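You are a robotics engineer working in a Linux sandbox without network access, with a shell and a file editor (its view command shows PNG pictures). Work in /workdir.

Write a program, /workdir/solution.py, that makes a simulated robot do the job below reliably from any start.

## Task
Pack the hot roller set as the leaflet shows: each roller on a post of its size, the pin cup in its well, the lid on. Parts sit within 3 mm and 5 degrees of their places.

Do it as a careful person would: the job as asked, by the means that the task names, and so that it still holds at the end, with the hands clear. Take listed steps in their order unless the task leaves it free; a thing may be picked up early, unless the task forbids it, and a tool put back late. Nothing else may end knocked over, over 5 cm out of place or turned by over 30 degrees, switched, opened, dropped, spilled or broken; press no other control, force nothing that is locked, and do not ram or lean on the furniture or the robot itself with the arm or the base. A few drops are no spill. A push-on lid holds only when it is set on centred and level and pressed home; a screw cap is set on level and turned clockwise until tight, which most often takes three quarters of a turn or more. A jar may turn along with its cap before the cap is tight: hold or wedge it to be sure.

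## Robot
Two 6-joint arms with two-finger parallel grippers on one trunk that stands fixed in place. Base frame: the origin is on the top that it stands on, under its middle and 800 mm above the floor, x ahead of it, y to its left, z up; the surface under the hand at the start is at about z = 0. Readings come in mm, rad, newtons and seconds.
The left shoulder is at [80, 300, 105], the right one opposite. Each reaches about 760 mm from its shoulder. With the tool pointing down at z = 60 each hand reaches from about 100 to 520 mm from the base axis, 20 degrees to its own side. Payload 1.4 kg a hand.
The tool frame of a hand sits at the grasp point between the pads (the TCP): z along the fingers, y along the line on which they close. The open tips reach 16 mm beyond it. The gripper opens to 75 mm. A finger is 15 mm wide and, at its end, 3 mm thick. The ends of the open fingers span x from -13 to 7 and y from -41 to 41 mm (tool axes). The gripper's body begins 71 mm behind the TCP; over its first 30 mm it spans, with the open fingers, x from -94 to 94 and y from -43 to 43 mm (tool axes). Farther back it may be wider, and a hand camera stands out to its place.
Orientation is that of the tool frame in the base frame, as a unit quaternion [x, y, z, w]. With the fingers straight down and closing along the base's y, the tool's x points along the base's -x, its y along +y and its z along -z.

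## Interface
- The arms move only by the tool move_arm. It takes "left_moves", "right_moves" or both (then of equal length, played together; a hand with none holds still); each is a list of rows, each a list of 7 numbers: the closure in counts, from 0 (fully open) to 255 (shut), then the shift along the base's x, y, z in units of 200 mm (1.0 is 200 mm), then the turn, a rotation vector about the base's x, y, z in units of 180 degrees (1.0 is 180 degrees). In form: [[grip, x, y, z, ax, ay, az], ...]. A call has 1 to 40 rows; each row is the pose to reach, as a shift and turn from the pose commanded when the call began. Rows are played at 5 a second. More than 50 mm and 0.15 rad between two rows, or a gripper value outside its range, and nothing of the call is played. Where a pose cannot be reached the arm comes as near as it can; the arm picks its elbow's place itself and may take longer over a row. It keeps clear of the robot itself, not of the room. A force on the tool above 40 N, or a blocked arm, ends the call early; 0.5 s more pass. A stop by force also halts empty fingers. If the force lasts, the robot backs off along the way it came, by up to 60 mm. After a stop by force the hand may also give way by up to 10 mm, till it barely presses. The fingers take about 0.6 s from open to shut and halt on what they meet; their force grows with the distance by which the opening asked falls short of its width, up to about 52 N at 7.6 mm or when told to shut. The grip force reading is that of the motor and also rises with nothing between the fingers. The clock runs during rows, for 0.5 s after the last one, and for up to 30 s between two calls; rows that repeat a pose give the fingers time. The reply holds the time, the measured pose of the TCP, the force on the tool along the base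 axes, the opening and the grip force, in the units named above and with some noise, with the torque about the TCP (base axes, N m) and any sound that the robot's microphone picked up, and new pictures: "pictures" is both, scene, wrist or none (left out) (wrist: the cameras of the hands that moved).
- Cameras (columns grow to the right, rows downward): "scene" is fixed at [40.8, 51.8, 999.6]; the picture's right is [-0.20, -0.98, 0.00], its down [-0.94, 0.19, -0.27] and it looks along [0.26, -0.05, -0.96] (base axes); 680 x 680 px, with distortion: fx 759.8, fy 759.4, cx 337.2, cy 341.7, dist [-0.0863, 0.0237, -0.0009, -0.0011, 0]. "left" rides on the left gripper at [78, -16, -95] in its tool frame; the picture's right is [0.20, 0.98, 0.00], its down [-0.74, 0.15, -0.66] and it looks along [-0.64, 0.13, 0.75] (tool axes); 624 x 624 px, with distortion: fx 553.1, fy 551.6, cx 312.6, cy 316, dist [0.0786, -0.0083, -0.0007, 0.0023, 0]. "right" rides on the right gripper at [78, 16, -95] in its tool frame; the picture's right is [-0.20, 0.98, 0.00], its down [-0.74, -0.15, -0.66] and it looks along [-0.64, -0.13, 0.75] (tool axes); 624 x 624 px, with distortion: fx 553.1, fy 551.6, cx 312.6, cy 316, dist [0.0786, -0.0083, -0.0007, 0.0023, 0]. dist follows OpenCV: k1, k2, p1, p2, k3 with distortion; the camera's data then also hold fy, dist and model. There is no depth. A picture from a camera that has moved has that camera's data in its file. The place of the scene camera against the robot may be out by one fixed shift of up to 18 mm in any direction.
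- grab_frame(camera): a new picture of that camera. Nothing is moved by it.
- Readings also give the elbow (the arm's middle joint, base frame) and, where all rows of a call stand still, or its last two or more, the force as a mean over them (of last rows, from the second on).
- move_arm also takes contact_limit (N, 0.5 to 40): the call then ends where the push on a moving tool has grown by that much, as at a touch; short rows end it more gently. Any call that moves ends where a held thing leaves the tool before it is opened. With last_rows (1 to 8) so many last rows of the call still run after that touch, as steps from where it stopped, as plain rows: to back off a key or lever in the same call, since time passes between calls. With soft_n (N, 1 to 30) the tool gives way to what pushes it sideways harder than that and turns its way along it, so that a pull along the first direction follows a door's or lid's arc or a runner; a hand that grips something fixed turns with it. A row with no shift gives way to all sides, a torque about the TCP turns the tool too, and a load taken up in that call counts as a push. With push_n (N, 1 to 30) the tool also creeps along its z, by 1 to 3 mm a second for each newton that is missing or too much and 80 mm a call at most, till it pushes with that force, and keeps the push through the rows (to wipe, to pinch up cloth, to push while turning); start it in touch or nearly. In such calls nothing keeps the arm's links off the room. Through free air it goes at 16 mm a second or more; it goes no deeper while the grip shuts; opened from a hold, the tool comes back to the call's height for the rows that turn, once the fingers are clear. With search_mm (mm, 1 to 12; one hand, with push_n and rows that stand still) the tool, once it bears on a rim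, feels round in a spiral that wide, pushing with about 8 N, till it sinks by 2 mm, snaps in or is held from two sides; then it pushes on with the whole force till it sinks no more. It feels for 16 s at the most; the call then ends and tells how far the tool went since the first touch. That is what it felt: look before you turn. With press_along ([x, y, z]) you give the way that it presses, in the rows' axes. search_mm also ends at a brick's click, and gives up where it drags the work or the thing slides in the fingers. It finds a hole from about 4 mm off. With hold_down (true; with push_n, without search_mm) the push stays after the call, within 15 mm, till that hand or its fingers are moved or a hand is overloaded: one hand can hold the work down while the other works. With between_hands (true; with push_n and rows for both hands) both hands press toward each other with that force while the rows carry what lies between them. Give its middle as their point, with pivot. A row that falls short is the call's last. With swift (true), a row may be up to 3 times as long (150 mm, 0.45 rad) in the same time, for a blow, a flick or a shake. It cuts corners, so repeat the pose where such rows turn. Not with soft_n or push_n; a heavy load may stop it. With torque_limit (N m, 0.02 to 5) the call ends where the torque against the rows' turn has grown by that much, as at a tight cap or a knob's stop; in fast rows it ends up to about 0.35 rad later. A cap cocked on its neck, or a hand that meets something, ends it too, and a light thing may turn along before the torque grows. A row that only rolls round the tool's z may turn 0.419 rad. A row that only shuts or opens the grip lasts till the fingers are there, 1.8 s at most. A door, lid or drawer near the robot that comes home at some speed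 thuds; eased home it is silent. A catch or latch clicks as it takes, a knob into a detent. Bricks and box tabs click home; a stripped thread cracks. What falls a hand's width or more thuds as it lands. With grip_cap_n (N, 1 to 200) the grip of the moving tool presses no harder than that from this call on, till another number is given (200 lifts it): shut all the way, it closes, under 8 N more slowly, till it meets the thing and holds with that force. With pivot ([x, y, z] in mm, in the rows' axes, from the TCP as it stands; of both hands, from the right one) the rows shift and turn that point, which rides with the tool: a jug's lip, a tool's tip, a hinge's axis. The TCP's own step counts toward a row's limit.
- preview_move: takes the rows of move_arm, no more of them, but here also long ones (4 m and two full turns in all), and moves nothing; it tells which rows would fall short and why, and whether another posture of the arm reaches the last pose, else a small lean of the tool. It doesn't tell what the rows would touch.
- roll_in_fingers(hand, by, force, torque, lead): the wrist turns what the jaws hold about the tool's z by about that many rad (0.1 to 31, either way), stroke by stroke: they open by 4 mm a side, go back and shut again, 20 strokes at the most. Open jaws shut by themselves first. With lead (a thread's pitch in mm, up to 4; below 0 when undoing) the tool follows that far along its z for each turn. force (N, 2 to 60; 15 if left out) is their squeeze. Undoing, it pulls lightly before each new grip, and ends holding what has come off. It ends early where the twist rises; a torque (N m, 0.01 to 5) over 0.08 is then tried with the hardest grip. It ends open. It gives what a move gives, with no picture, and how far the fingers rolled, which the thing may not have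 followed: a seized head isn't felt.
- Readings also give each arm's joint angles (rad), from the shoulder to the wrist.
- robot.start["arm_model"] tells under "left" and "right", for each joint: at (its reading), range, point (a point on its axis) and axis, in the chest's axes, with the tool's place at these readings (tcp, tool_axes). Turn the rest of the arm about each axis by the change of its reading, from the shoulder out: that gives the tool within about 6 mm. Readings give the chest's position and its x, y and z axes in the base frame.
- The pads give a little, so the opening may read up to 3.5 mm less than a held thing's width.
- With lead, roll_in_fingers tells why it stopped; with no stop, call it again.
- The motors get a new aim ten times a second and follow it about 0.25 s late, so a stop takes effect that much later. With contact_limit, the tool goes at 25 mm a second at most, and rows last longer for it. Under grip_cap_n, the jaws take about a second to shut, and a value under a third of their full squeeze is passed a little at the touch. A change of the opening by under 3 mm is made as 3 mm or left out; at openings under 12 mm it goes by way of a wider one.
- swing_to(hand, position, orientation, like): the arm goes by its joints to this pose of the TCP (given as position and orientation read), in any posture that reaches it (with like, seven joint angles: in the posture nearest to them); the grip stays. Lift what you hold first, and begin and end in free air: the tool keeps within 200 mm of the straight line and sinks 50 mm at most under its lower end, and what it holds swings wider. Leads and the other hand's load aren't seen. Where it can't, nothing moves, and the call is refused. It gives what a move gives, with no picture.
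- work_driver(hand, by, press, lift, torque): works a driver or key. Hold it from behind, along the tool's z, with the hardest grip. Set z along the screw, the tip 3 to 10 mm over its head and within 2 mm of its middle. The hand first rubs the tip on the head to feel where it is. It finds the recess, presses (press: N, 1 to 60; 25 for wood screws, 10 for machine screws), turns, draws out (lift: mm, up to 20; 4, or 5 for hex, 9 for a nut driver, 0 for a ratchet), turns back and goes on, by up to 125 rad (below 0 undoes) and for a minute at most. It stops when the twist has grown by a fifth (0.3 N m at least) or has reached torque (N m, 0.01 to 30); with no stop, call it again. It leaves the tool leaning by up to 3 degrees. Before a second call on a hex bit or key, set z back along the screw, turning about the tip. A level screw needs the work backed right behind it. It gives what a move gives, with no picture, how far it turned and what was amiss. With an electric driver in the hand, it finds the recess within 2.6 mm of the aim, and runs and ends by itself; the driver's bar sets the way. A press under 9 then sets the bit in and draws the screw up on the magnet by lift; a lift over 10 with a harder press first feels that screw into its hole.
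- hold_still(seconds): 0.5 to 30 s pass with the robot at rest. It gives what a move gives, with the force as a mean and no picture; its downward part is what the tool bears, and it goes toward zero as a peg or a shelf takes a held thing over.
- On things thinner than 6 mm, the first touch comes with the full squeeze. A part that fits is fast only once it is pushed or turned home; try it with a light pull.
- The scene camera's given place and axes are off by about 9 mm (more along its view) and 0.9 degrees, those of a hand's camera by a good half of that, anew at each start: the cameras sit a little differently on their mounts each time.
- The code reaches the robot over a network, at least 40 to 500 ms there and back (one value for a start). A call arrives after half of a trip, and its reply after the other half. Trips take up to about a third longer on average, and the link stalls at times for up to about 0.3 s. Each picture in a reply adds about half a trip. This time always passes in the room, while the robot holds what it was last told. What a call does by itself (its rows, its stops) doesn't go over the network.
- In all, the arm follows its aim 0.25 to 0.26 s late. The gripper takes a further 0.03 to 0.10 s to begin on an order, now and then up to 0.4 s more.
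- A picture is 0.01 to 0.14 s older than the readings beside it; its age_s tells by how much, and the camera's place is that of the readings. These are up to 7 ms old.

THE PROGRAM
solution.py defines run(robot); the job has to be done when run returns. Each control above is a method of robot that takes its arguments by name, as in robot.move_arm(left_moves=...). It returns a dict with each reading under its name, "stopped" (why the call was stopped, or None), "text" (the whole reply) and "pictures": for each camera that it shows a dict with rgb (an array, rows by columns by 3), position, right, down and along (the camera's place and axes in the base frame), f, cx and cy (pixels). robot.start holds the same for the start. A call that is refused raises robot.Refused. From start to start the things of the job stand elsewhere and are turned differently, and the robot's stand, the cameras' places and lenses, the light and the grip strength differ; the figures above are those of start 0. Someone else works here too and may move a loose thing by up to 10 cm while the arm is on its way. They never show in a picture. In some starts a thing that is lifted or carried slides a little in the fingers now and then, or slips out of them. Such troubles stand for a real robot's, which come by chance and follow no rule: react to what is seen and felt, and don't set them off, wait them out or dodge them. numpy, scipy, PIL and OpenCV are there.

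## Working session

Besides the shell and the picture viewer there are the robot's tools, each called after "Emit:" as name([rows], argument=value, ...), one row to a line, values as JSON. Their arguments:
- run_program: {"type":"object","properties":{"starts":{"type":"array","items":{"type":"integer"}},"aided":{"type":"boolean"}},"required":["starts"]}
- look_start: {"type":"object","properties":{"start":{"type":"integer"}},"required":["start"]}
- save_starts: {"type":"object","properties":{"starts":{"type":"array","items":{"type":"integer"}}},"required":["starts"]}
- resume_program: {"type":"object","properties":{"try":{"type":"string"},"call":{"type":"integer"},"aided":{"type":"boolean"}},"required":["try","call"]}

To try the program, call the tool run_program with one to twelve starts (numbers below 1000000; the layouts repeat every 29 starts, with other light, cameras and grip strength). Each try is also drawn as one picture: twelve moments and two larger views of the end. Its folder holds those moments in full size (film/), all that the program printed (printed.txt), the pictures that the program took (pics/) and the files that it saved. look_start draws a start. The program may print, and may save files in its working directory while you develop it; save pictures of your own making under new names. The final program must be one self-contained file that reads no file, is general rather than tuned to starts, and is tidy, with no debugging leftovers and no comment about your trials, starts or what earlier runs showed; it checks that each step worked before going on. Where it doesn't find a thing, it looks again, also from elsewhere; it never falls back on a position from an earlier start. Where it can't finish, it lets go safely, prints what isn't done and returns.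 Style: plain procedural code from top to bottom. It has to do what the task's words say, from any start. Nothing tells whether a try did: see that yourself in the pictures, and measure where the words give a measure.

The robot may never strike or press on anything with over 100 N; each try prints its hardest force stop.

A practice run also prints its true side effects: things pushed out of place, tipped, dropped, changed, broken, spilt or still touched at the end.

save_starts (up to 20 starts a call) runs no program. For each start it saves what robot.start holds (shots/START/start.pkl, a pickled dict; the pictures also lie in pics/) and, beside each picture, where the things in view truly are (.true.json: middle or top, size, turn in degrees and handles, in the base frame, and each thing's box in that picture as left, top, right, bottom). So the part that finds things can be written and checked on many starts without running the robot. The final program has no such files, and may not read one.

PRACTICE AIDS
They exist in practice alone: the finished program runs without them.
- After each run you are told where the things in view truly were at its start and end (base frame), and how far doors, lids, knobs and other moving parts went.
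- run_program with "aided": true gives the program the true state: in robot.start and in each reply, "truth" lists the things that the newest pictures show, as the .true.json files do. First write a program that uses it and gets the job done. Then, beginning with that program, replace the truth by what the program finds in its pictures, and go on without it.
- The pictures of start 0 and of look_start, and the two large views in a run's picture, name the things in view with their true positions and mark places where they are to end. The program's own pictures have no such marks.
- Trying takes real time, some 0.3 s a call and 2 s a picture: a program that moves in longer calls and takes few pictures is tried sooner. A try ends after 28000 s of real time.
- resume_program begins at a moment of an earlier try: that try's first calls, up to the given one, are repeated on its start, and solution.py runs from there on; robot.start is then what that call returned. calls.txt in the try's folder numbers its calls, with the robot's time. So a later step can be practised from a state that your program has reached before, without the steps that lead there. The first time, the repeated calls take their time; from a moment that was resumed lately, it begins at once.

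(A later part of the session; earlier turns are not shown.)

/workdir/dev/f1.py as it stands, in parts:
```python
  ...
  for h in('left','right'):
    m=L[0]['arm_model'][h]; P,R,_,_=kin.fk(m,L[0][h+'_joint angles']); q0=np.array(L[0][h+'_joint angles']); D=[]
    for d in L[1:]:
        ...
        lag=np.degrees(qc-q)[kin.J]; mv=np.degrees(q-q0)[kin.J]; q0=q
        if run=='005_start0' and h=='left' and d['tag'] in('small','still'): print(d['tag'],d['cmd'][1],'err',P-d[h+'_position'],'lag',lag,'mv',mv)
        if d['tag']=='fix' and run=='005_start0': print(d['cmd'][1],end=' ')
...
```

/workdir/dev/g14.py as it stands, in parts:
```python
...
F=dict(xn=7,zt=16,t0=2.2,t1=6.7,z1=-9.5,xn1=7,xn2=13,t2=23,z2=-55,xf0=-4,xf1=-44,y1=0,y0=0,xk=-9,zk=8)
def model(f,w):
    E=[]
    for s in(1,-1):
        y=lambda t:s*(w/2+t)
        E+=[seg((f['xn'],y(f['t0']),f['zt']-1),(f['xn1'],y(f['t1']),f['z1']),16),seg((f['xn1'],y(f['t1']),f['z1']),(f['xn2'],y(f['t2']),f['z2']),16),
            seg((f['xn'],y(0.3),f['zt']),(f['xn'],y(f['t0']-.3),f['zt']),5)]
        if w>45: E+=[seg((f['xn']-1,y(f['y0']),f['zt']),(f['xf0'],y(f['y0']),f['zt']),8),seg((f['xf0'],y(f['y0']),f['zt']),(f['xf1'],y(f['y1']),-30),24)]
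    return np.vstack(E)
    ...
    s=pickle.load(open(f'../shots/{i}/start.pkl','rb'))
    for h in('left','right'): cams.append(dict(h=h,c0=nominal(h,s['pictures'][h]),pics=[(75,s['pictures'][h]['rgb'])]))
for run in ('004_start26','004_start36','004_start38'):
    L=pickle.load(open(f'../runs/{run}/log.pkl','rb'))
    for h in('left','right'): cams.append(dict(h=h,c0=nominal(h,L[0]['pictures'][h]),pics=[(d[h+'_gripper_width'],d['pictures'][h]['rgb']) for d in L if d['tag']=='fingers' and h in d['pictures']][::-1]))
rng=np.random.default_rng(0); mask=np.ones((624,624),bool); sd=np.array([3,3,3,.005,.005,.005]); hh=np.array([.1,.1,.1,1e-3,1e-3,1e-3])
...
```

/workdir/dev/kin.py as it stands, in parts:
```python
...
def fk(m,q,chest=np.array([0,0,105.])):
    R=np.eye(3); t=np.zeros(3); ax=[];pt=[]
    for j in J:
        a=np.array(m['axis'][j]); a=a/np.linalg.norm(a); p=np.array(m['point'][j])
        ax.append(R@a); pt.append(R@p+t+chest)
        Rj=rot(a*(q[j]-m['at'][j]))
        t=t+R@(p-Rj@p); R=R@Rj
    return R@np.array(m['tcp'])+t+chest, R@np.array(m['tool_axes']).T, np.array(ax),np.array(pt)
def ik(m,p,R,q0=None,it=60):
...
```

View /tmp/a.png

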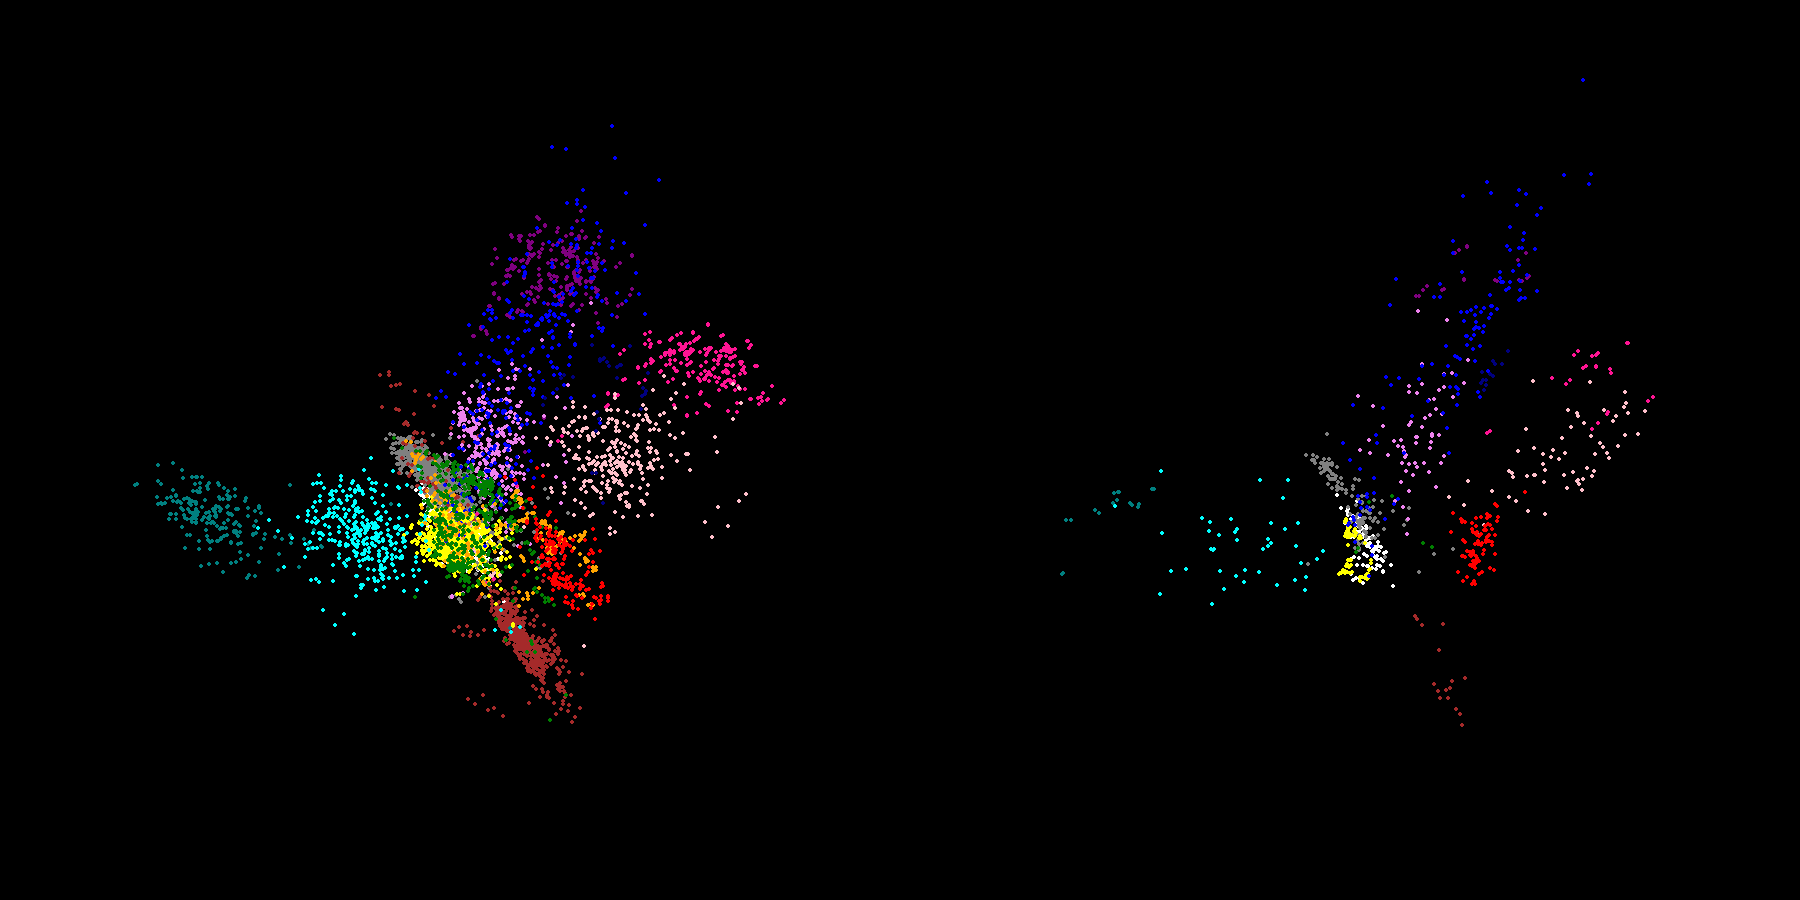

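```bash
cd /workdir/dev; df -h /workdir | tail -1; head -5 ../runs/003_start0/calls.txt; cat > p1.py <<'E'
"""Pack the hot roller set: each roller on a post of its size, the pin cup in its well, the lid on.

One Kalman filter holds the errors of both arms, the places of the cameras and the poses of all
things.  Each picture corrects it through the things' edges, and each move is planned from it.
Lengths are in mm, angles in rad, poses are 4 x 4 matrices.
"""
from types import SimpleNamespace

import cv2
import numpy as np
from scipy.spatial import ConvexHull
from scipy.spatial.transform import Rotation

DEG = np.pi / 180
HANDS = ("left", "right")
SIZES = ("large", "medium", "small")
ROLLERS = [f"{size} roller {n}" for size in SIZES for n in (1, 2, 3)]
THINGS = ["case", "mat", *ROLLERS, "cup", "lid"]

# The set.  A thing's frame lies in the middle of its foot, with z up.
MAT_HALF, MAT_HEIGHT = (149.3, 394.4), 5.0
PLATE_TOP, POST_TOP, WELL_Y, WELL_TOP, LID_SEAT = 43.8, 94.0, -84.5, 55.6, 36.1
POST_X = {"large": 44.0, "medium": -4.0, "small": -46.0}
POST_Y = (85.0, 30.0, -25.0)
POST_RADIUS = {"large": 9.0, "medium": 7.0, "small": 5.0}
FLANGE_RADIUS = {"large": 18.05, "medium": 14.55, "small": 11.05}
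BODY_RADIUS = {"large": 17.1, "medium": 13.65, "small": 9.6}
DISC_RADIUS = {"large": 9.8, "medium": 7.9, "small": 5.9}
ROLLER_HEIGHT = 62.0
CUP_HALF, CUP_HEIGHT = (33.8, 16.8), 39.7
LID_HALF, LID_HEIGHT = (122.5, 82.5), 88.0
HANDLE_HALF, HANDLE_TOP = (30.0, 8.0), 106.0
PURPLE, PINK, TEAL, SALMON, WHITE, DULL, TINTED, PLAIN = range(8)
ROLLER_COLOUR = {"large": PURPLE, "medium": PINK, "small": TEAL}

# The arms.  Per joint: friction's dead band, backlash, and bending under the arm's weight.
JOINTS = [0, 1, 3, 4, 5, 6]
UPRIGHT = np.array([0, 0, 90, 90, 90, 0]) * DEG
DEAD_BAND = np.array([0.22, 0.65, 0.6, 0.46, 0.43, 0.4]) * DEG
BACKLASH = np.array([0.16, 0.03, 0.01, 0.03, 0.07, 0.05]) * DEG
BENDING = np.array([0, 0.0009, 0.0015, 0.003, 0, 0])
FULL_OPENING = 75.0

S = SimpleNamespace()


# ---------------------------------------------------------------------------- poses

def unit(v):
    return v / np.maximum(np.linalg.norm(v, axis=-1, keepdims=True), 1e-9)


def pose(position=(0, 0, 0), turn=(0, 0, 0)):
    """Poses from positions and rotation vectors; either may be a batch."""
    position, turn = np.broadcast_arrays(np.asarray(position, float), np.asarray(turn, float))
    T = np.zeros(position.shape[:-1] + (4, 4))
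    T[..., :3, :3] = Rotation.from_rotvec(turn.reshape(-1, 3).copy()).as_matrix().reshape(turn.shape + (3,))
    T[..., :3, 3], T[..., 3, 3] = position, 1
    return T


def about(axis, angle):
    """Turns about the x, y or z axis."""
    return pose(turn=np.multiply.outer(angle, np.eye(3)["xyz".index(axis)]))


def from_twist(twist):
    return pose(twist[..., :3], twist[..., 3:])


def to_twist(T):
    return np.r_[T[:3, 3], Rotation.from_matrix(T[:3, :3]).as_rotvec()]


def inverse(T):
    return np.linalg.inv(T)


def carry(T, points):
    """Points moved by a pose or by each of a batch of poses."""
    return points @ np.swapaxes(T[..., :3, :3], -1, -2) + T[..., None, :3, 3]


def adjoint(T):
    R = T[:3, :3]
    return np.block([[R, np.cross(T[:3, 3], R.T).T], [np.zeros((3, 3)), R]])


def from_axes(position, axes):
    return pose(position, Rotation.from_matrix(np.array(axes, float).T).as_rotvec())


# ---------------------------------------------------------------------------- arm kinematics

def forward(arm, q):
    """Tool pose, joint axes and points on them, seen from the arm's base."""
    T, axes, points = np.eye(4), [], []
    for axis, point, angle in zip(arm.axes, arm.points, q - arm.at):
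        axes.append(T[:3, :3] @ axis)
        points.append(T[:3, :3] @ point + T[:3, 3])
        T = T @ pose(point, axis * angle) @ pose(-point)
    return T @ arm.tool, np.array(axes), np.array(points)


def new_arm(model, chest):
    """An arm's model, restated for the posture in which its axes lie along the base's."""
    points = np.array(model["point"], float)[JOINTS] + chest
    base = points[0] * (1, 1, 0)
    arm = SimpleNamespace(base=base, points=points - base, axes=unit(np.array(model["axis"], float)[JOINTS]),
                          at=np.array(model["at"])[JOINTS], limits=np.array(model["range"])[JOINTS],
                          tool=from_axes(model["tcp"] + chest - base, model["tool_axes"]),
                          offsets=np.zeros(6), lash=np.zeros(6), lead=np.zeros(6), q=None,
                          width=FULL_OPENING, opening=FULL_OPENING, parked=False)
    arm.tool, arm.axes, arm.points = forward(arm, UPRIGHT)
    arm.at = UPRIGHT
    return arm


def backward(arm, T):
    """Joint angles for a batch of tool poses, elbow up; NaN where out of reach."""
    shoulder, elbow, wrist = (complex(p[0], p[2]) for p in arm.points[1:4])
    centre = np.array([arm.points[5, 0], 0, arm.points[4, 2]])
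    moved = T @ inverse(arm.tool)
    target = carry(moved, centre[None])[..., 0, :]
    yaw = np.arctan2(target[..., 1], target[..., 0])
    M = about("z", -yaw) @ moved
    pitch = np.arctan2(M[..., 0, 2], M[..., 2, 2])
    lean = -np.arcsin(np.clip(M[..., 1, 2], -1, 1))
    roll = np.arctan2(M[..., 1, 0], M[..., 1, 1])
    upper, fore = elbow - shoulder, wrist - elbow
    reach = (np.hypot(target[..., 0], target[..., 1]) + 1j * target[..., 2] - shoulder
             - (complex(centre[0], centre[2]) - wrist) * np.exp(-1j * pitch))
    cosine = (abs(reach) ** 2 - abs(upper) ** 2 - abs(fore) ** 2) / (2 * abs(upper) * abs(fore))
    bend = np.arccos(np.clip(cosine, -1, 1)) - np.angle(upper / fore)
    lift = np.angle((upper + fore * np.exp(-1j * bend)) / reach)
    signs = np.sign([arm.axes[0, 2], 1, 1, 1, arm.axes[4, 0], arm.axes[5, 2]])
    q = UPRIGHT + signs * np.stack([yaw, lift, bend, pitch - lift - bend, lean, roll], -1)
    return np.where(np.abs(cosine)[..., None] < 1, q, np.nan)


def true_joints(arm, q):
    """Where the joints stand when they read q."""
    tool, _, p = forward(arm, q)
    weights = (((p[1] + p[2]) / 2, 0.012, 2), ((p[2] + p[3]) / 2, 0.009, 3), (p[4], 0.005, 4),
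               (carry(tool, np.array([[-30, 0, -110]]))[0], 0.009, 6))
    radial = unit(p[3] * (1, 1, 0))
    torque = sum(weight * ((centre - p) @ radial) * (np.arange(6) < last) for centre, weight, last in weights)
    return q + arm.offsets + BENDING * torque - arm.lash


# ---------------------------------------------------------------------------- the filter

def slot(name):
    first = 6 * S.slots.index(name)
    return slice(first, first + 6)


def loosen(name, shift, turn):
    """Add doubt to a frame's pose, along and about its own axes."""
    doubt = np.r_[np.broadcast_to(shift, 3), np.broadcast_to(turn, 3)]
    S.cov[slot(name), slot(name)] += np.diag(doubt ** 2)


def set_frame(name, parent, T, shift, turn):
    """Begin a frame anew at the pose T on its parent, with this much doubt."""
    S.frames[name] = SimpleNamespace(parent=parent, pose=T)
    S.cov[slot(name), :] = S.cov[:, slot(name)] = 0
    loosen(name, shift, turn)


def locate(name):
    """A frame's pose in the room, and how its twist depends on the filter's errors."""
    if name is None:
        return np.eye(4), np.zeros((6, len(S.cov)))
    frame = S.frames[name]
    T, slope = locate(frame.parent)
    if name in HANDS:
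        arm = S.arms[name]
        tool, axes, points = forward(arm, true_joints(arm, arm.q))
        slope[:, slot(name + " joints")] += adjoint(T) @ np.hstack([np.cross(points, axes), axes]).T
        T = T @ tool
    T = T @ frame.pose
    slope[:, slot(name)] += adjoint(T)
    return T, slope


def where(name):
    return locate(name)[0]


def relation(camera, name):
    """A frame's pose as a camera should see it, and its slope in the frame's own axes."""
    (C, camera_slope), (T, slope) = locate(camera), locate(name)
    return inverse(C) @ T, adjoint(inverse(T)) @ (slope - camera_slope)


def correct(camera, name, match):
    """Take a fitted pose into the filter."""
    applied = np.zeros(len(S.cov))
    for _ in range(3):
        expected, slope = relation(camera, name)
        gain = S.cov @ slope.T @ np.linalg.inv(np.eye(6) + match.weight @ slope @ S.cov @ slope.T)
        gap = to_twist(inverse(match.pose) @ expected) - slope @ applied
        step = gain @ (match.pull - match.weight @ gap) - applied
        applied += step
        for key, frame in S.frames.items():
            frame.pose = frame.pose @ from_twist(step[slot(key)])
        for hand, arm in S.arms.items():
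            arm.offsets = arm.offsets + step[slot(hand + " joints")]
    S.cov -= gain @ match.weight @ slope @ S.cov
    S.cov = (S.cov + S.cov.T) / 2


def take_readings(reply):
    for hand, arm in S.arms.items():
        q = np.array(reply[hand + "_joint angles"])[JOINTS]
        change = np.zeros(6) if arm.q is None else q - arm.q
        arm.lash = np.clip(arm.lash + change, -BACKLASH, BACKLASH)
        arm.q, arm.width = q, reply[hand + "_gripper_width"]
        if np.abs(change).max() > 0.0015:
            drift = DEG * np.sqrt(0.02 ** 2 + 0.08 ** 2 * np.linalg.norm(change))
            loosen(hand + " joints", drift, drift)


def picture_pose(picture):
    return from_axes(picture["position"], [picture["right"], picture["down"], picture["along"]])


def begin(robot):
    """Set the filter up from the first readings."""
    start = robot.start
    S.robot, S.frames, S.packed, S.rng = robot, {}, {}, np.random.default_rng(0)
    S.slots = [hand + part for hand in HANDS for part in ("", " base", " joints", " camera")]
    S.slots += ["scene camera", *THINGS]
    S.cov = np.zeros((6 * len(S.slots),) * 2)
    chest = np.array(start["chest position"], float)
    S.arms = {hand: new_arm(start["arm_model"][hand], chest) for hand in HANDS}
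    take_readings(start)
    for hand, arm in S.arms.items():
        mount = inverse(pose(arm.base) @ forward(arm, arm.q)[0]) @ picture_pose(start["pictures"][hand])
        set_frame(hand + " base", None, pose(arm.base), (12, 6, 5), 1.0 * DEG)
        set_frame(hand, hand + " base", np.eye(4), 3, 0.7 * DEG)
        set_frame(hand + " camera", hand, mount, 4.5, 0.4 * DEG)
        loosen(hand + " joints", 0.8 * DEG, np.array([3.2, 2.2, 2.2]) * DEG)
    set_frame("scene camera", None, picture_pose(start["pictures"]["scene"]), (9, 9, 14), 0.8 * DEG)


# ---------------------------------------------------------------------------- shapes

def kind_of(name):
    return name.split()[0]


def line(a, b, count, stripe=0):
    """Edge samples: point, direction, and whether it is a bright stripe rather than a step."""
    a, b = np.array(a, float), np.array(b, float)
    along = (np.arange(count)[:, None] + 0.5) / count
    return np.c_[a + (b - a) * along, np.tile([*unit(b - a), stripe], (count, 1))]


def ring(x, y, z, radius, count):
    a = (np.arange(count) + 0.5) * 2 * np.pi / count
    return np.c_[x + radius * np.cos(a), y + radius * np.sin(a), z + 0 * a, -np.sin(a), np.cos(a), 0 * a, 0 * a]


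def flanks(x, y, low, high, eye, count):
    """The two outlines of an upright cone between the (height, radius) pairs low and high."""
    (z0, r0), (z1, r1) = low, high
    towards = complex(eye[0] - x, eye[1] - y)
    cosine = (r0 + (r1 - r0) * (eye[2] - z0) / (z1 - z0)) / max(abs(towards), 1e-6)
    if abs(cosine) >= 1:
        return []
    angles = np.angle(towards) + np.arccos(cosine) * np.array([1, -1])
    return [line((x + r0 * c, y + r0 * s, z0), (x + r1 * c, y + r1 * s, z1), count)
            for c, s in zip(np.cos(angles), np.sin(angles))]


def box_edges(centre, half, spacing, rounding=0.0, eye=None, faces=(1, -1, 0)):
    """Edges round the top (1), round the foot (-1) and at the corners (0); rounded ones only as outlines."""
    X, Y, Z = np.eye(3)
    pairs = [(side, up * Z) for up in faces if up for side in (X, -X, Y, -Y)]
    pairs += [(a, b) for a in (X, -X) for b in (Y, -Y) if 0 in faces]
    edges = []
    for first, second in pairs:
        middle = centre + (first + second) * (np.array(half) - rounding)
        along = np.cross(first, second) * (np.array(half) - rounding - 1)
        if rounding:
            a, b = (eye - middle) @ first - rounding, (eye - middle) @ second - rounding
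            if a * b >= 0:
                continue
            middle = middle + rounding * unit(abs(b) * first + abs(a) * second)
        edges.append(line(middle - along, middle + along, int(2 * np.linalg.norm(along) / spacing) + 1))
    return edges


def rim(y, z, half, spacing):
    return box_edges((0, y, z), (*half, 0), spacing, faces=(1,))


def outline(name, eye):
    """Samples of the edges that a thing, or a hand's fingers, can show to an eye."""
    kind = kind_of(name)
    if kind in SIZES:
        flange, body = FLANGE_RADIUS[kind], BODY_RADIUS[kind]
        edges = [ring(0, 0, z, radius, 22) for z, radius in (
            (62, DISC_RADIUS[kind]), (62, flange - 0.65), (61, flange), (58, flange), (3.8, flange), (0.2, flange))]
        edges += flanks(0, 0, (5, body), (56, body), eye, 16)
    elif kind == "case":
        edges = box_edges((0, 0, 19.5), (85, 125, 16.6), 9, 8.3, eye)
        edges += box_edges((0, 0, 39.6), (78.35, 118.4, 4.2), 6, 1.0, eye, faces=(1,))
        edges += rim(0, 35.5, (78.35, 118.4), 6)
        edges += rim(WELL_Y, WELL_TOP, (37.8, 22.3), 5) + rim(WELL_Y, WELL_TOP, (34.8, 19.3), 5)
        for size, x in POST_X.items():
            r = POST_RADIUS[size] - 0.05
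            for y in POST_Y:
                edges += [ring(x, y, POST_TOP, r - 2.5, 12), ring(x, y, PLATE_TOP, r, 8)]
                edges += flanks(x, y, (46, r), (88, r), eye, 7) + flanks(x, y, (89, r), (94, r - 2.5), eye, 2)
    elif kind == "mat":
        edges = rim(0, 0, MAT_HALF, 11)
        edges += [line((x, -375, 0), (x, 375, 0), 60, 1) for x in range(-125, 126, 50)]
        edges += [line((-125, y, 0), (125, y, 0), 20, 1) for y in range(-375, 376, 50)]
    elif kind == "cup":
        edges = box_edges((0, 0, CUP_HEIGHT / 2), (*CUP_HALF, CUP_HEIGHT / 2), 4)
        edges += rim(0, CUP_HEIGHT, (31.5, 14.6), 5)
    elif kind == "lid":
        edges = box_edges((0, 0, LID_HEIGHT / 2), (*LID_HALF, LID_HEIGHT / 2), 8)
        edges += box_edges((0, 0, HANDLE_TOP - 9), (*HANDLE_HALF, 9), 3, 3.0, eye)
    else:
        edges, w = [], S.arms[name].width / 2
        for s in (1, -1):
            edges += [line((7.7, s * (w + 2.2), 12.1), (7.7, s * (w + 6.7), -13.6), 16),
                      line((7.7, s * (w + 6.7), -13.6), (13.0, s * (w + 23.9), -55.3), 16),
                      line((7.7, s * (w + 0.3), 13.1), (7.7, s * (w + 1.9), 13.1), 5),
                      line((6.7, s * (w - 0.7), 13.1), (-5.0, s * (w - 0.7), 13.1), 8),
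                      line((-5.0, s * (w - 0.7), 13.1), (-42.6, s * (w + 1.0), -30.0), 24)]
    return np.vstack(edges)


def patch(points, normal, colour):
    """Surface samples: point, outward normal and colour."""
    points = np.vstack(points)[:, :3]
    return np.c_[points, np.broadcast_to(normal, points.shape), np.full(len(points), colour)]


def walls(half, heights, spacing, colour):
    return [patch([rim(0, z, half, spacing)[n] for z in heights], normal, colour)
            for n, normal in enumerate(((1, 0, 0), (-1, 0, 0), (0, 1, 0), (0, -1, 0)))]


def skin(kind):
    """Samples of the colours on and around a thing."""
    up = (0, 0, 1)
    if kind in SIZES:
        colour, flange, disc = ROLLER_COLOUR[kind], FLANGE_RADIUS[kind], DISC_RADIUS[kind]
        around = ring(0, 0, 0, 1, 10)[:, :3]
        parts = [patch([ring(0, 0, 62, disc / 2, 6)], up, colour),
                 patch([ring(0, 0, 62, (disc + flange) / 2, 8)], up, WHITE)]
        parts += [patch([around * BODY_RADIUS[kind] + (0, 0, z)], around, colour) for z in (9, 23, 38, 52)]
        parts += [patch([around * flange + (0, 0, z)], around, WHITE) for z in (2, 60)]
    elif kind == "case":
        parts = [patch(rim(0, PLATE_TOP, (68, 108), 28), up, WHITE), patch(rim(0, 0, (112, 140), 50), up, DULL),
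                 *walls((85, 125), [20], 28, SALMON)]
    elif kind == "cup":
        parts = [patch(rim(0, CUP_HEIGHT, (30, 13.5), 9), up, PURPLE), *walls(CUP_HALF, [10, 30], 14, PURPLE)]
    elif kind == "lid":
        parts = [patch(rim(0, HANDLE_TOP, (26, 3), 5), up, SALMON), *walls(HANDLE_HALF, [97], 12, SALMON),
                 patch(rim(0, LID_HEIGHT, (110, 70), 40), up, TINTED)]
    else:
        parts = [np.zeros((0, 7))]
    return np.vstack(parts)


def hull(points):
    """A convex solid as 18 planes (n, d): inside, n . p + d < 0 for all of them."""
    planes = np.unique(ConvexHull(np.vstack(points)[:, :3]).equations.round(5) + 0.0, axis=0)
    return np.resize(planes, (18, 4))


def block(half, low, high, y=0):
    return hull([(a * half[0], y + b * half[1], z) for a in (1, -1) for b in (1, -1) for z in (low, high)])


def column(radius, low, high, x=0, y=0):
    return hull([ring(x, y, low, radius, 16), ring(x, y, high, radius, 16)])


def solids(kind):
    """The opaque parts of a thing."""
    if kind in SIZES:
        flange = FLANGE_RADIUS[kind]
        return [column(BODY_RADIUS[kind], 0, 61), column(flange, 58, 61), column(flange - 0.65, 58, 62),
                column(flange, 0.2, 3.8)]
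    if kind == "case":
        posts = [column(POST_RADIUS[size] - cut, 40, top, x, y) for size, x in POST_X.items() for y in POST_Y
                 for cut, top in ((0, 89), (2.5, POST_TOP))]
        return [block((82.5, 122.5), 5, 33.5), block((78, 118), 0, PLATE_TOP - 0.3),
                block((37.8, 22.3), 40, WELL_TOP, WELL_Y), *posts]
    if kind == "cup":
        return [block(CUP_HALF, 0, CUP_HEIGHT)]
    if kind == "lid":
        return [block((HANDLE_HALF[0] - 1, HANDLE_HALF[1] - 1), LID_HEIGHT + 1, HANDLE_TOP - 1)]
    return [block(MAT_HALF, -MAT_HEIGHT, -1.5)]


def finger_corners(width):
    """Cross-sections of both fingers from the tip to the gripper's body, in the tool frame."""
    sections = ((13.1, -5, 7.7, 2.2), (-13.6, -28, 7.7, 6.7), (-64, -72, 14, 27.5))
    return np.array([[[(x, side * (width / 2 + y), z) for x in (far, near) for y in (0, thick)]
                      for z, far, near, thick in sections] for side in (1, -1)])


def placed(planes, T):
    return np.array(planes) @ inverse(T)


def rod(a, b, radius):
    axis = unit(b - a)
    tilt = unit(np.cross((0, 0, 1), axis)) * np.arccos(axis[2])
    return placed([column(radius, -radius, np.linalg.norm(b - a) + radius)], pose(a, tilt))


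def arm_solids(hand):
    arm, tool = S.arms[hand], where(hand)
    fingers = [hull(finger[n:n + 2]) for finger in finger_corners(arm.width) for n in (0, 1)]
    joints = carry(where(hand + " base"), forward(arm, true_joints(arm, arm.q))[2])
    return np.concatenate([placed(fingers + [GRIPPER_BODY], tool),
                           *(rod(a, b, 38) for a, b in zip(joints[1:4], joints[2:5]))])


SKINS = {kind_of(name): skin(kind_of(name)) for name in THINGS + list(HANDS)}
SOLIDS = {kind_of(name): np.array(solids(kind_of(name))) for name in THINGS}
GRIPPER_BODY = placed([block((40, 55), -190, -64)], pose((-44, 0, 0)))[0]


# ---------------------------------------------------------------------------- pictures

def ramp(value, low, high):
    return np.clip((value - low) / (high - low), 0, 1)


def colour_maps(rgb):
    """How well each pixel suits each colour; hues are judged round a slightly blue grey."""
    smooth = cv2.GaussianBlur(rgb.astype(np.float32), (0, 0), 0.7)
    red, green, blue = np.moveaxis(np.log(smooth + 12), 2, 0)
    chroma = (red - green - 0.01) + 1j * (blue - green - 0.06)
    strength = np.abs(chroma)
    hues = [ramp(strength, 0.05, 0.15) * ramp(np.abs(np.angle(chroma * np.exp(-1j * hue * DEG))) / DEG, wide + 12, wide)
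            for hue, wide in ((62, 20), (22, 13), (185, 28), (-13, 15))]
    white = ramp(smooth.min(2), 95, 165) * ramp(strength, 0.26, 0.16)
    tinted = ramp(0.83 * chroma.real + 0.55 * chroma.imag, 0.04, 0.1)
    return np.dstack([*hues, white, 1 - white, tinted, 1 - tinted]).astype(np.float32)


def edge_directions(image):
    """Per pixel: the doubled angle of the edge through it, as a vector no longer than one."""
    gx, gy = (cv2.Sobel(image, cv2.CV_32F, n, 1 - n, scale=1 / 8) for n in (1, 0))
    xx, xy, yy = (cv2.GaussianBlur(v.sum(2), (0, 0), 1.2) for v in (gx * gx, gx * gy, gy * gy))
    return np.dstack([xx - yy, 2 * xy]) / (np.hypot(xx - yy, 2 * xy) + 0.012 ** 2)[..., None]


def new_view(camera, picture):
    image = cv2.GaussianBlur(np.sqrt(picture["rgb"].astype(np.float32) / 255 + 0.02), (0, 0), 0.8)
    return SimpleNamespace(camera=camera + " camera", image=image, size=np.array(image.shape[1::-1]),
                           colours=colour_maps(picture["rgb"]), directions=edge_directions(image),
                           focal=(float(picture["f"]), float(picture.get("fy", picture["f"]))),
                           centre=(float(picture["cx"]), float(picture["cy"])),
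                           distortion=[float(k) for k in picture.get("dist", [0] * 4)[:4]])


def project(view, points):
    """Pixels of points given in the camera's frame."""
    k1, k2, p1, p2 = view.distortion
    depth = np.maximum(points[..., 2], 1)
    x, y = np.clip(points[..., 0] / depth, -1, 1), np.clip(points[..., 1] / depth, -1, 1)
    r2 = x * x + y * y
    scale = 1 + (k1 + k2 * r2) * r2 + 2 * (p1 * y + p2 * x)
    return np.stack([(x * scale + p2 * r2) * view.focal[0] + view.centre[0],
                     (y * scale + p1 * r2) * view.focal[1] + view.centre[1]], -1)


def sample(maps, pixels, channel):
    """Values of a stack of maps at pixels, zero outside the picture."""
    u, v = (pixels[..., n].round().astype(int) for n in (0, 1))
    inside = (u >= 0) & (u < maps.shape[1]) & (v >= 0) & (v < maps.shape[0])
    return maps[v * inside, u * inside, channel] * inside


def hidden(points, planes, grown):
    """Which points a camera at the origin cannot see for the solids, grown by so much."""
    slope = np.einsum("spk,nk->nsp", planes[..., :3], points, optimize=True)
    crossing = (grown - planes[..., 3]) / np.where(slope == 0, 1e-9, slope)
    enters = np.where(slope < 0, crossing, -np.inf).max(2)
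    leaves = np.where(slope >= 0, crossing, np.inf).min(2)
    return ((enters < leaves) & (enters < 1) & (leaves > 0)).any(1)


def blockers(view, name):
    """The solids of the arms and of all other things, in the camera's frame."""
    parts = [arm_solids(hand) for hand in HANDS if hand != name]
    parts += [placed(SOLIDS[kind_of(other)], where(other)) for other in THINGS if other in S.frames and other != name]
    return np.concatenate(parts) @ where(view.camera)


def in_sight(view, name, seen, samples, others, border=-4):
    """Those samples of a thing at the pose `seen` that are inside the picture and not hidden."""
    points = carry(seen, samples[:, :3])
    pixels = project(view, points)
    keep = (points[:, 2] > 20) & ((pixels > -border) & (pixels < view.size + border)).all(1)
    samples, points = samples[keep], points[keep]
    keep = ~hidden(points, others, 0.3)
    if name in THINGS:
        keep &= ~hidden(points, placed(SOLIDS[kind_of(name)], seen), -0.15)
    return samples[keep]


def edges_in_sight(view, name, seen, others, border=-4):
    """Visible edge samples, their pixels and normals there, and the pixels' slope by the thing's twist."""
    edges = in_sight(view, name, seen, outline(name, inverse(seen)[:3, 3]), others, border)
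    pixels = project(view, carry(seen, edges[:, :3]))
    tangents = project(view, carry(seen, edges[:, :3] + 0.1 * edges[:, 3:6])) - pixels
    normals = unit(tangents[:, ::-1] * (1, -1))
    steps = np.repeat([0.05, 0.0005], 3)
    moved = project(view, carry(seen @ from_twist(np.diag(steps)), edges[:, :3])) - pixels
    return edges, pixels, normals, (moved * normals).sum(2).T / steps


def colour_match(view, poses, samples, maps):
    """For each pose, how well the colours suit the samples that face the camera."""
    poses, samples = poses.astype(np.float32), samples.astype(np.float32)
    points = carry(poses, samples[:, :3])
    normals = samples[:, 3:6] @ np.swapaxes(poses[:, :3, :3], 1, 2)
    facing = np.clip(-(normals * unit(points)).sum(2) - 0.15, 0, 0.5)
    return (facing * sample(maps, project(view, points), samples[:, 6].astype(int))).sum(1) / (facing.sum(1) + 1e-6)


def lock_on(view, name, expected, spread, others):
    """Search by ever finer random draws, where a thing may be too far off for its edges to be followed."""
    edges, _, normals, slopes = edges_in_sight(view, name, expected, others, 50)
    blur = np.sqrt(((slopes @ spread) * slopes).sum(1).mean()) / 3 if len(edges) > 20 else 0
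    if blur < 0.8:
        return expected
    chosen = S.rng.permutation(np.flatnonzero(edges[:, 6] == 0))[:260]
    points, (nx, ny) = edges[chosen, :3].astype(np.float32), normals[chosen].T
    colours = in_sight(view, name, expected, SKINS[kind_of(name)], others, 50)
    values, vectors = np.linalg.eigh(spread)
    root = vectors * np.sqrt(np.maximum(values, 0))
    draws = 1.2 * S.rng.normal(size=(int(np.clip(400 * blur, 600, 5000)), 6))
    for stage, keep in enumerate((60, 40, 24, 12, 6, 1)):
        sigma = max(min(blur, 14) * 0.68 ** stage, 1.2)
        poses = expected @ from_twist(draws @ root.T)
        pixels = project(view, carry(poses.astype(np.float32), points))
        directions = cv2.GaussianBlur(view.directions, (0, 0), sigma)
        score = (sample(directions, pixels, 0) * (nx * nx - ny * ny) + sample(directions, pixels, 1) * 2 * nx * ny)
        score = score.mean(1) - 0.002 * (draws ** 2).sum(1)
        if len(colours):
            score += 0.5 * colour_match(view, poses, colours, view.colours)
        best = draws[np.argsort(-score)[:keep]]
        children = np.repeat(best, 720 // keep, 0)
        draws = np.vstack([best, children + 0.4 * 0.62 ** stage * S.rng.normal(size=children.shape)])
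    return expected @ from_twist(root @ best[0])


def edge_candidates(view, pixels, normals, stripes, span):
    """Offsets and merits of the four strongest edges across each sample."""
    across = np.arange(-span - 3, span + 4)[:, None] * normals[:, None]
    profile = 0
    for along in (-1.5, 0, 1.5):
        at = (pixels[:, None] + across + along * normals[:, None, ::-1] * (1, -1)).astype(np.float32)
        profile = profile + cv2.remap(view.image, at, None, cv2.INTER_LINEAR, borderMode=cv2.BORDER_REPLICATE) / 3
    step = np.linalg.norm(profile[:, 4:-2] - profile[:, 2:-4], axis=2) / 2
    grey = profile.sum(2) / 1.73
    stripe = grey[:, 3:-3] / 2 - np.maximum(grey[:, :-6], grey[:, 6:]) / 4 - (grey[:, :-6] + grey[:, 6:]) / 8
    strength = np.where(stripes[:, None] > 0, np.maximum(stripe, 0), step)
    before, here, after = strength[:, :-2], strength[:, 1:-1], strength[:, 2:]
    peaks = np.where((here > before) & (here >= after), here, 0)
    fraction = np.clip((before - after) / 2 / np.minimum(before - 2 * here + after, -1e-9), -0.5, 0.5)
    order = np.argsort(-peaks, 1)[:, :4]
    peaks = np.take_along_axis(peaks, order, 1)
    return order - span + 1 + np.take_along_axis(fraction, order, 1), peaks ** 2 / (peaks ** 2 + 0.008 ** 2)


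def fit(view, name):
    """Fit a thing's edges to a picture.  Gives None where too little of it is in sight."""
    expected, slope = relation(view.camera, name)
    spread = slope @ S.cov @ slope.T
    others = blockers(view, name)
    seen = lock_on(view, name, expected, spread, others)
    for span in (9, 6, 4, 3):
        edges, pixels, normals, slopes = edges_in_sight(view, name, seen, others)
        if len(edges) < 25:
            return None
        offsets, merits = edge_candidates(view, pixels, normals, edges[:, 6], span)
        prior, twist = to_twist(inverse(seen) @ expected), np.zeros(6)
        for sigma in np.geomspace(span / 2.5, max(0.6, span / 6), 7):
            shares = merits * np.exp(-0.5 * ((offsets - (slopes @ twist)[:, None]) / sigma) ** 2)
            shares /= shares.sum(1, keepdims=True) + 0.15
            trust = min(1, 40 / (shares.sum() + 1e-9)) / sigma ** 2
            weight = trust * slopes.T @ (slopes * shares.sum(1, keepdims=True))
            pull = trust * slopes.T @ (shares * offsets).sum(1)
            twist = prior + spread @ np.linalg.solve(np.eye(6) + weight @ spread, pull - weight @ prior)
        seen = seen @ from_twist(twist)
    colours = in_sight(view, name, seen, SKINS[kind_of(name)], others)
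    colour = colour_match(view, seen[None], colours, view.colours)[0] if len(colours) > 3 else None
    return SimpleNamespace(pose=seen, weight=weight, pull=pull - weight @ twist, count=len(edges),
                           support=shares.sum(1).mean(), colour=colour)
E
python3 - <<'E'
import pickle,sys,time
exec(open('g14.py').read().split("print({k")[0]); print({k:round(float(v),2) for k,v in F.items()})
E
```

```text
/dev/vda        252G  2.2G   79G   3% /
1 1.7 s move_arm
2 3.8 s move_arm
3 5.5 s move_arm
4 7.5 s move_arm
5 10.2 s move_arm
{'xn': 7.66, 'zt': 13.14, 't0': 2.19, 't1': 6.73, 'z1': -13.59, 'xn1': 7.73, 'xn2': 8.16, 't2': 23.86, 'z2': -55.34, 'xf0': -5.05, 'xf1': -42.61, 'y1': 1.05, 'y0': -0.69, 'xk': -9.0, 'zk': 8.0}
```

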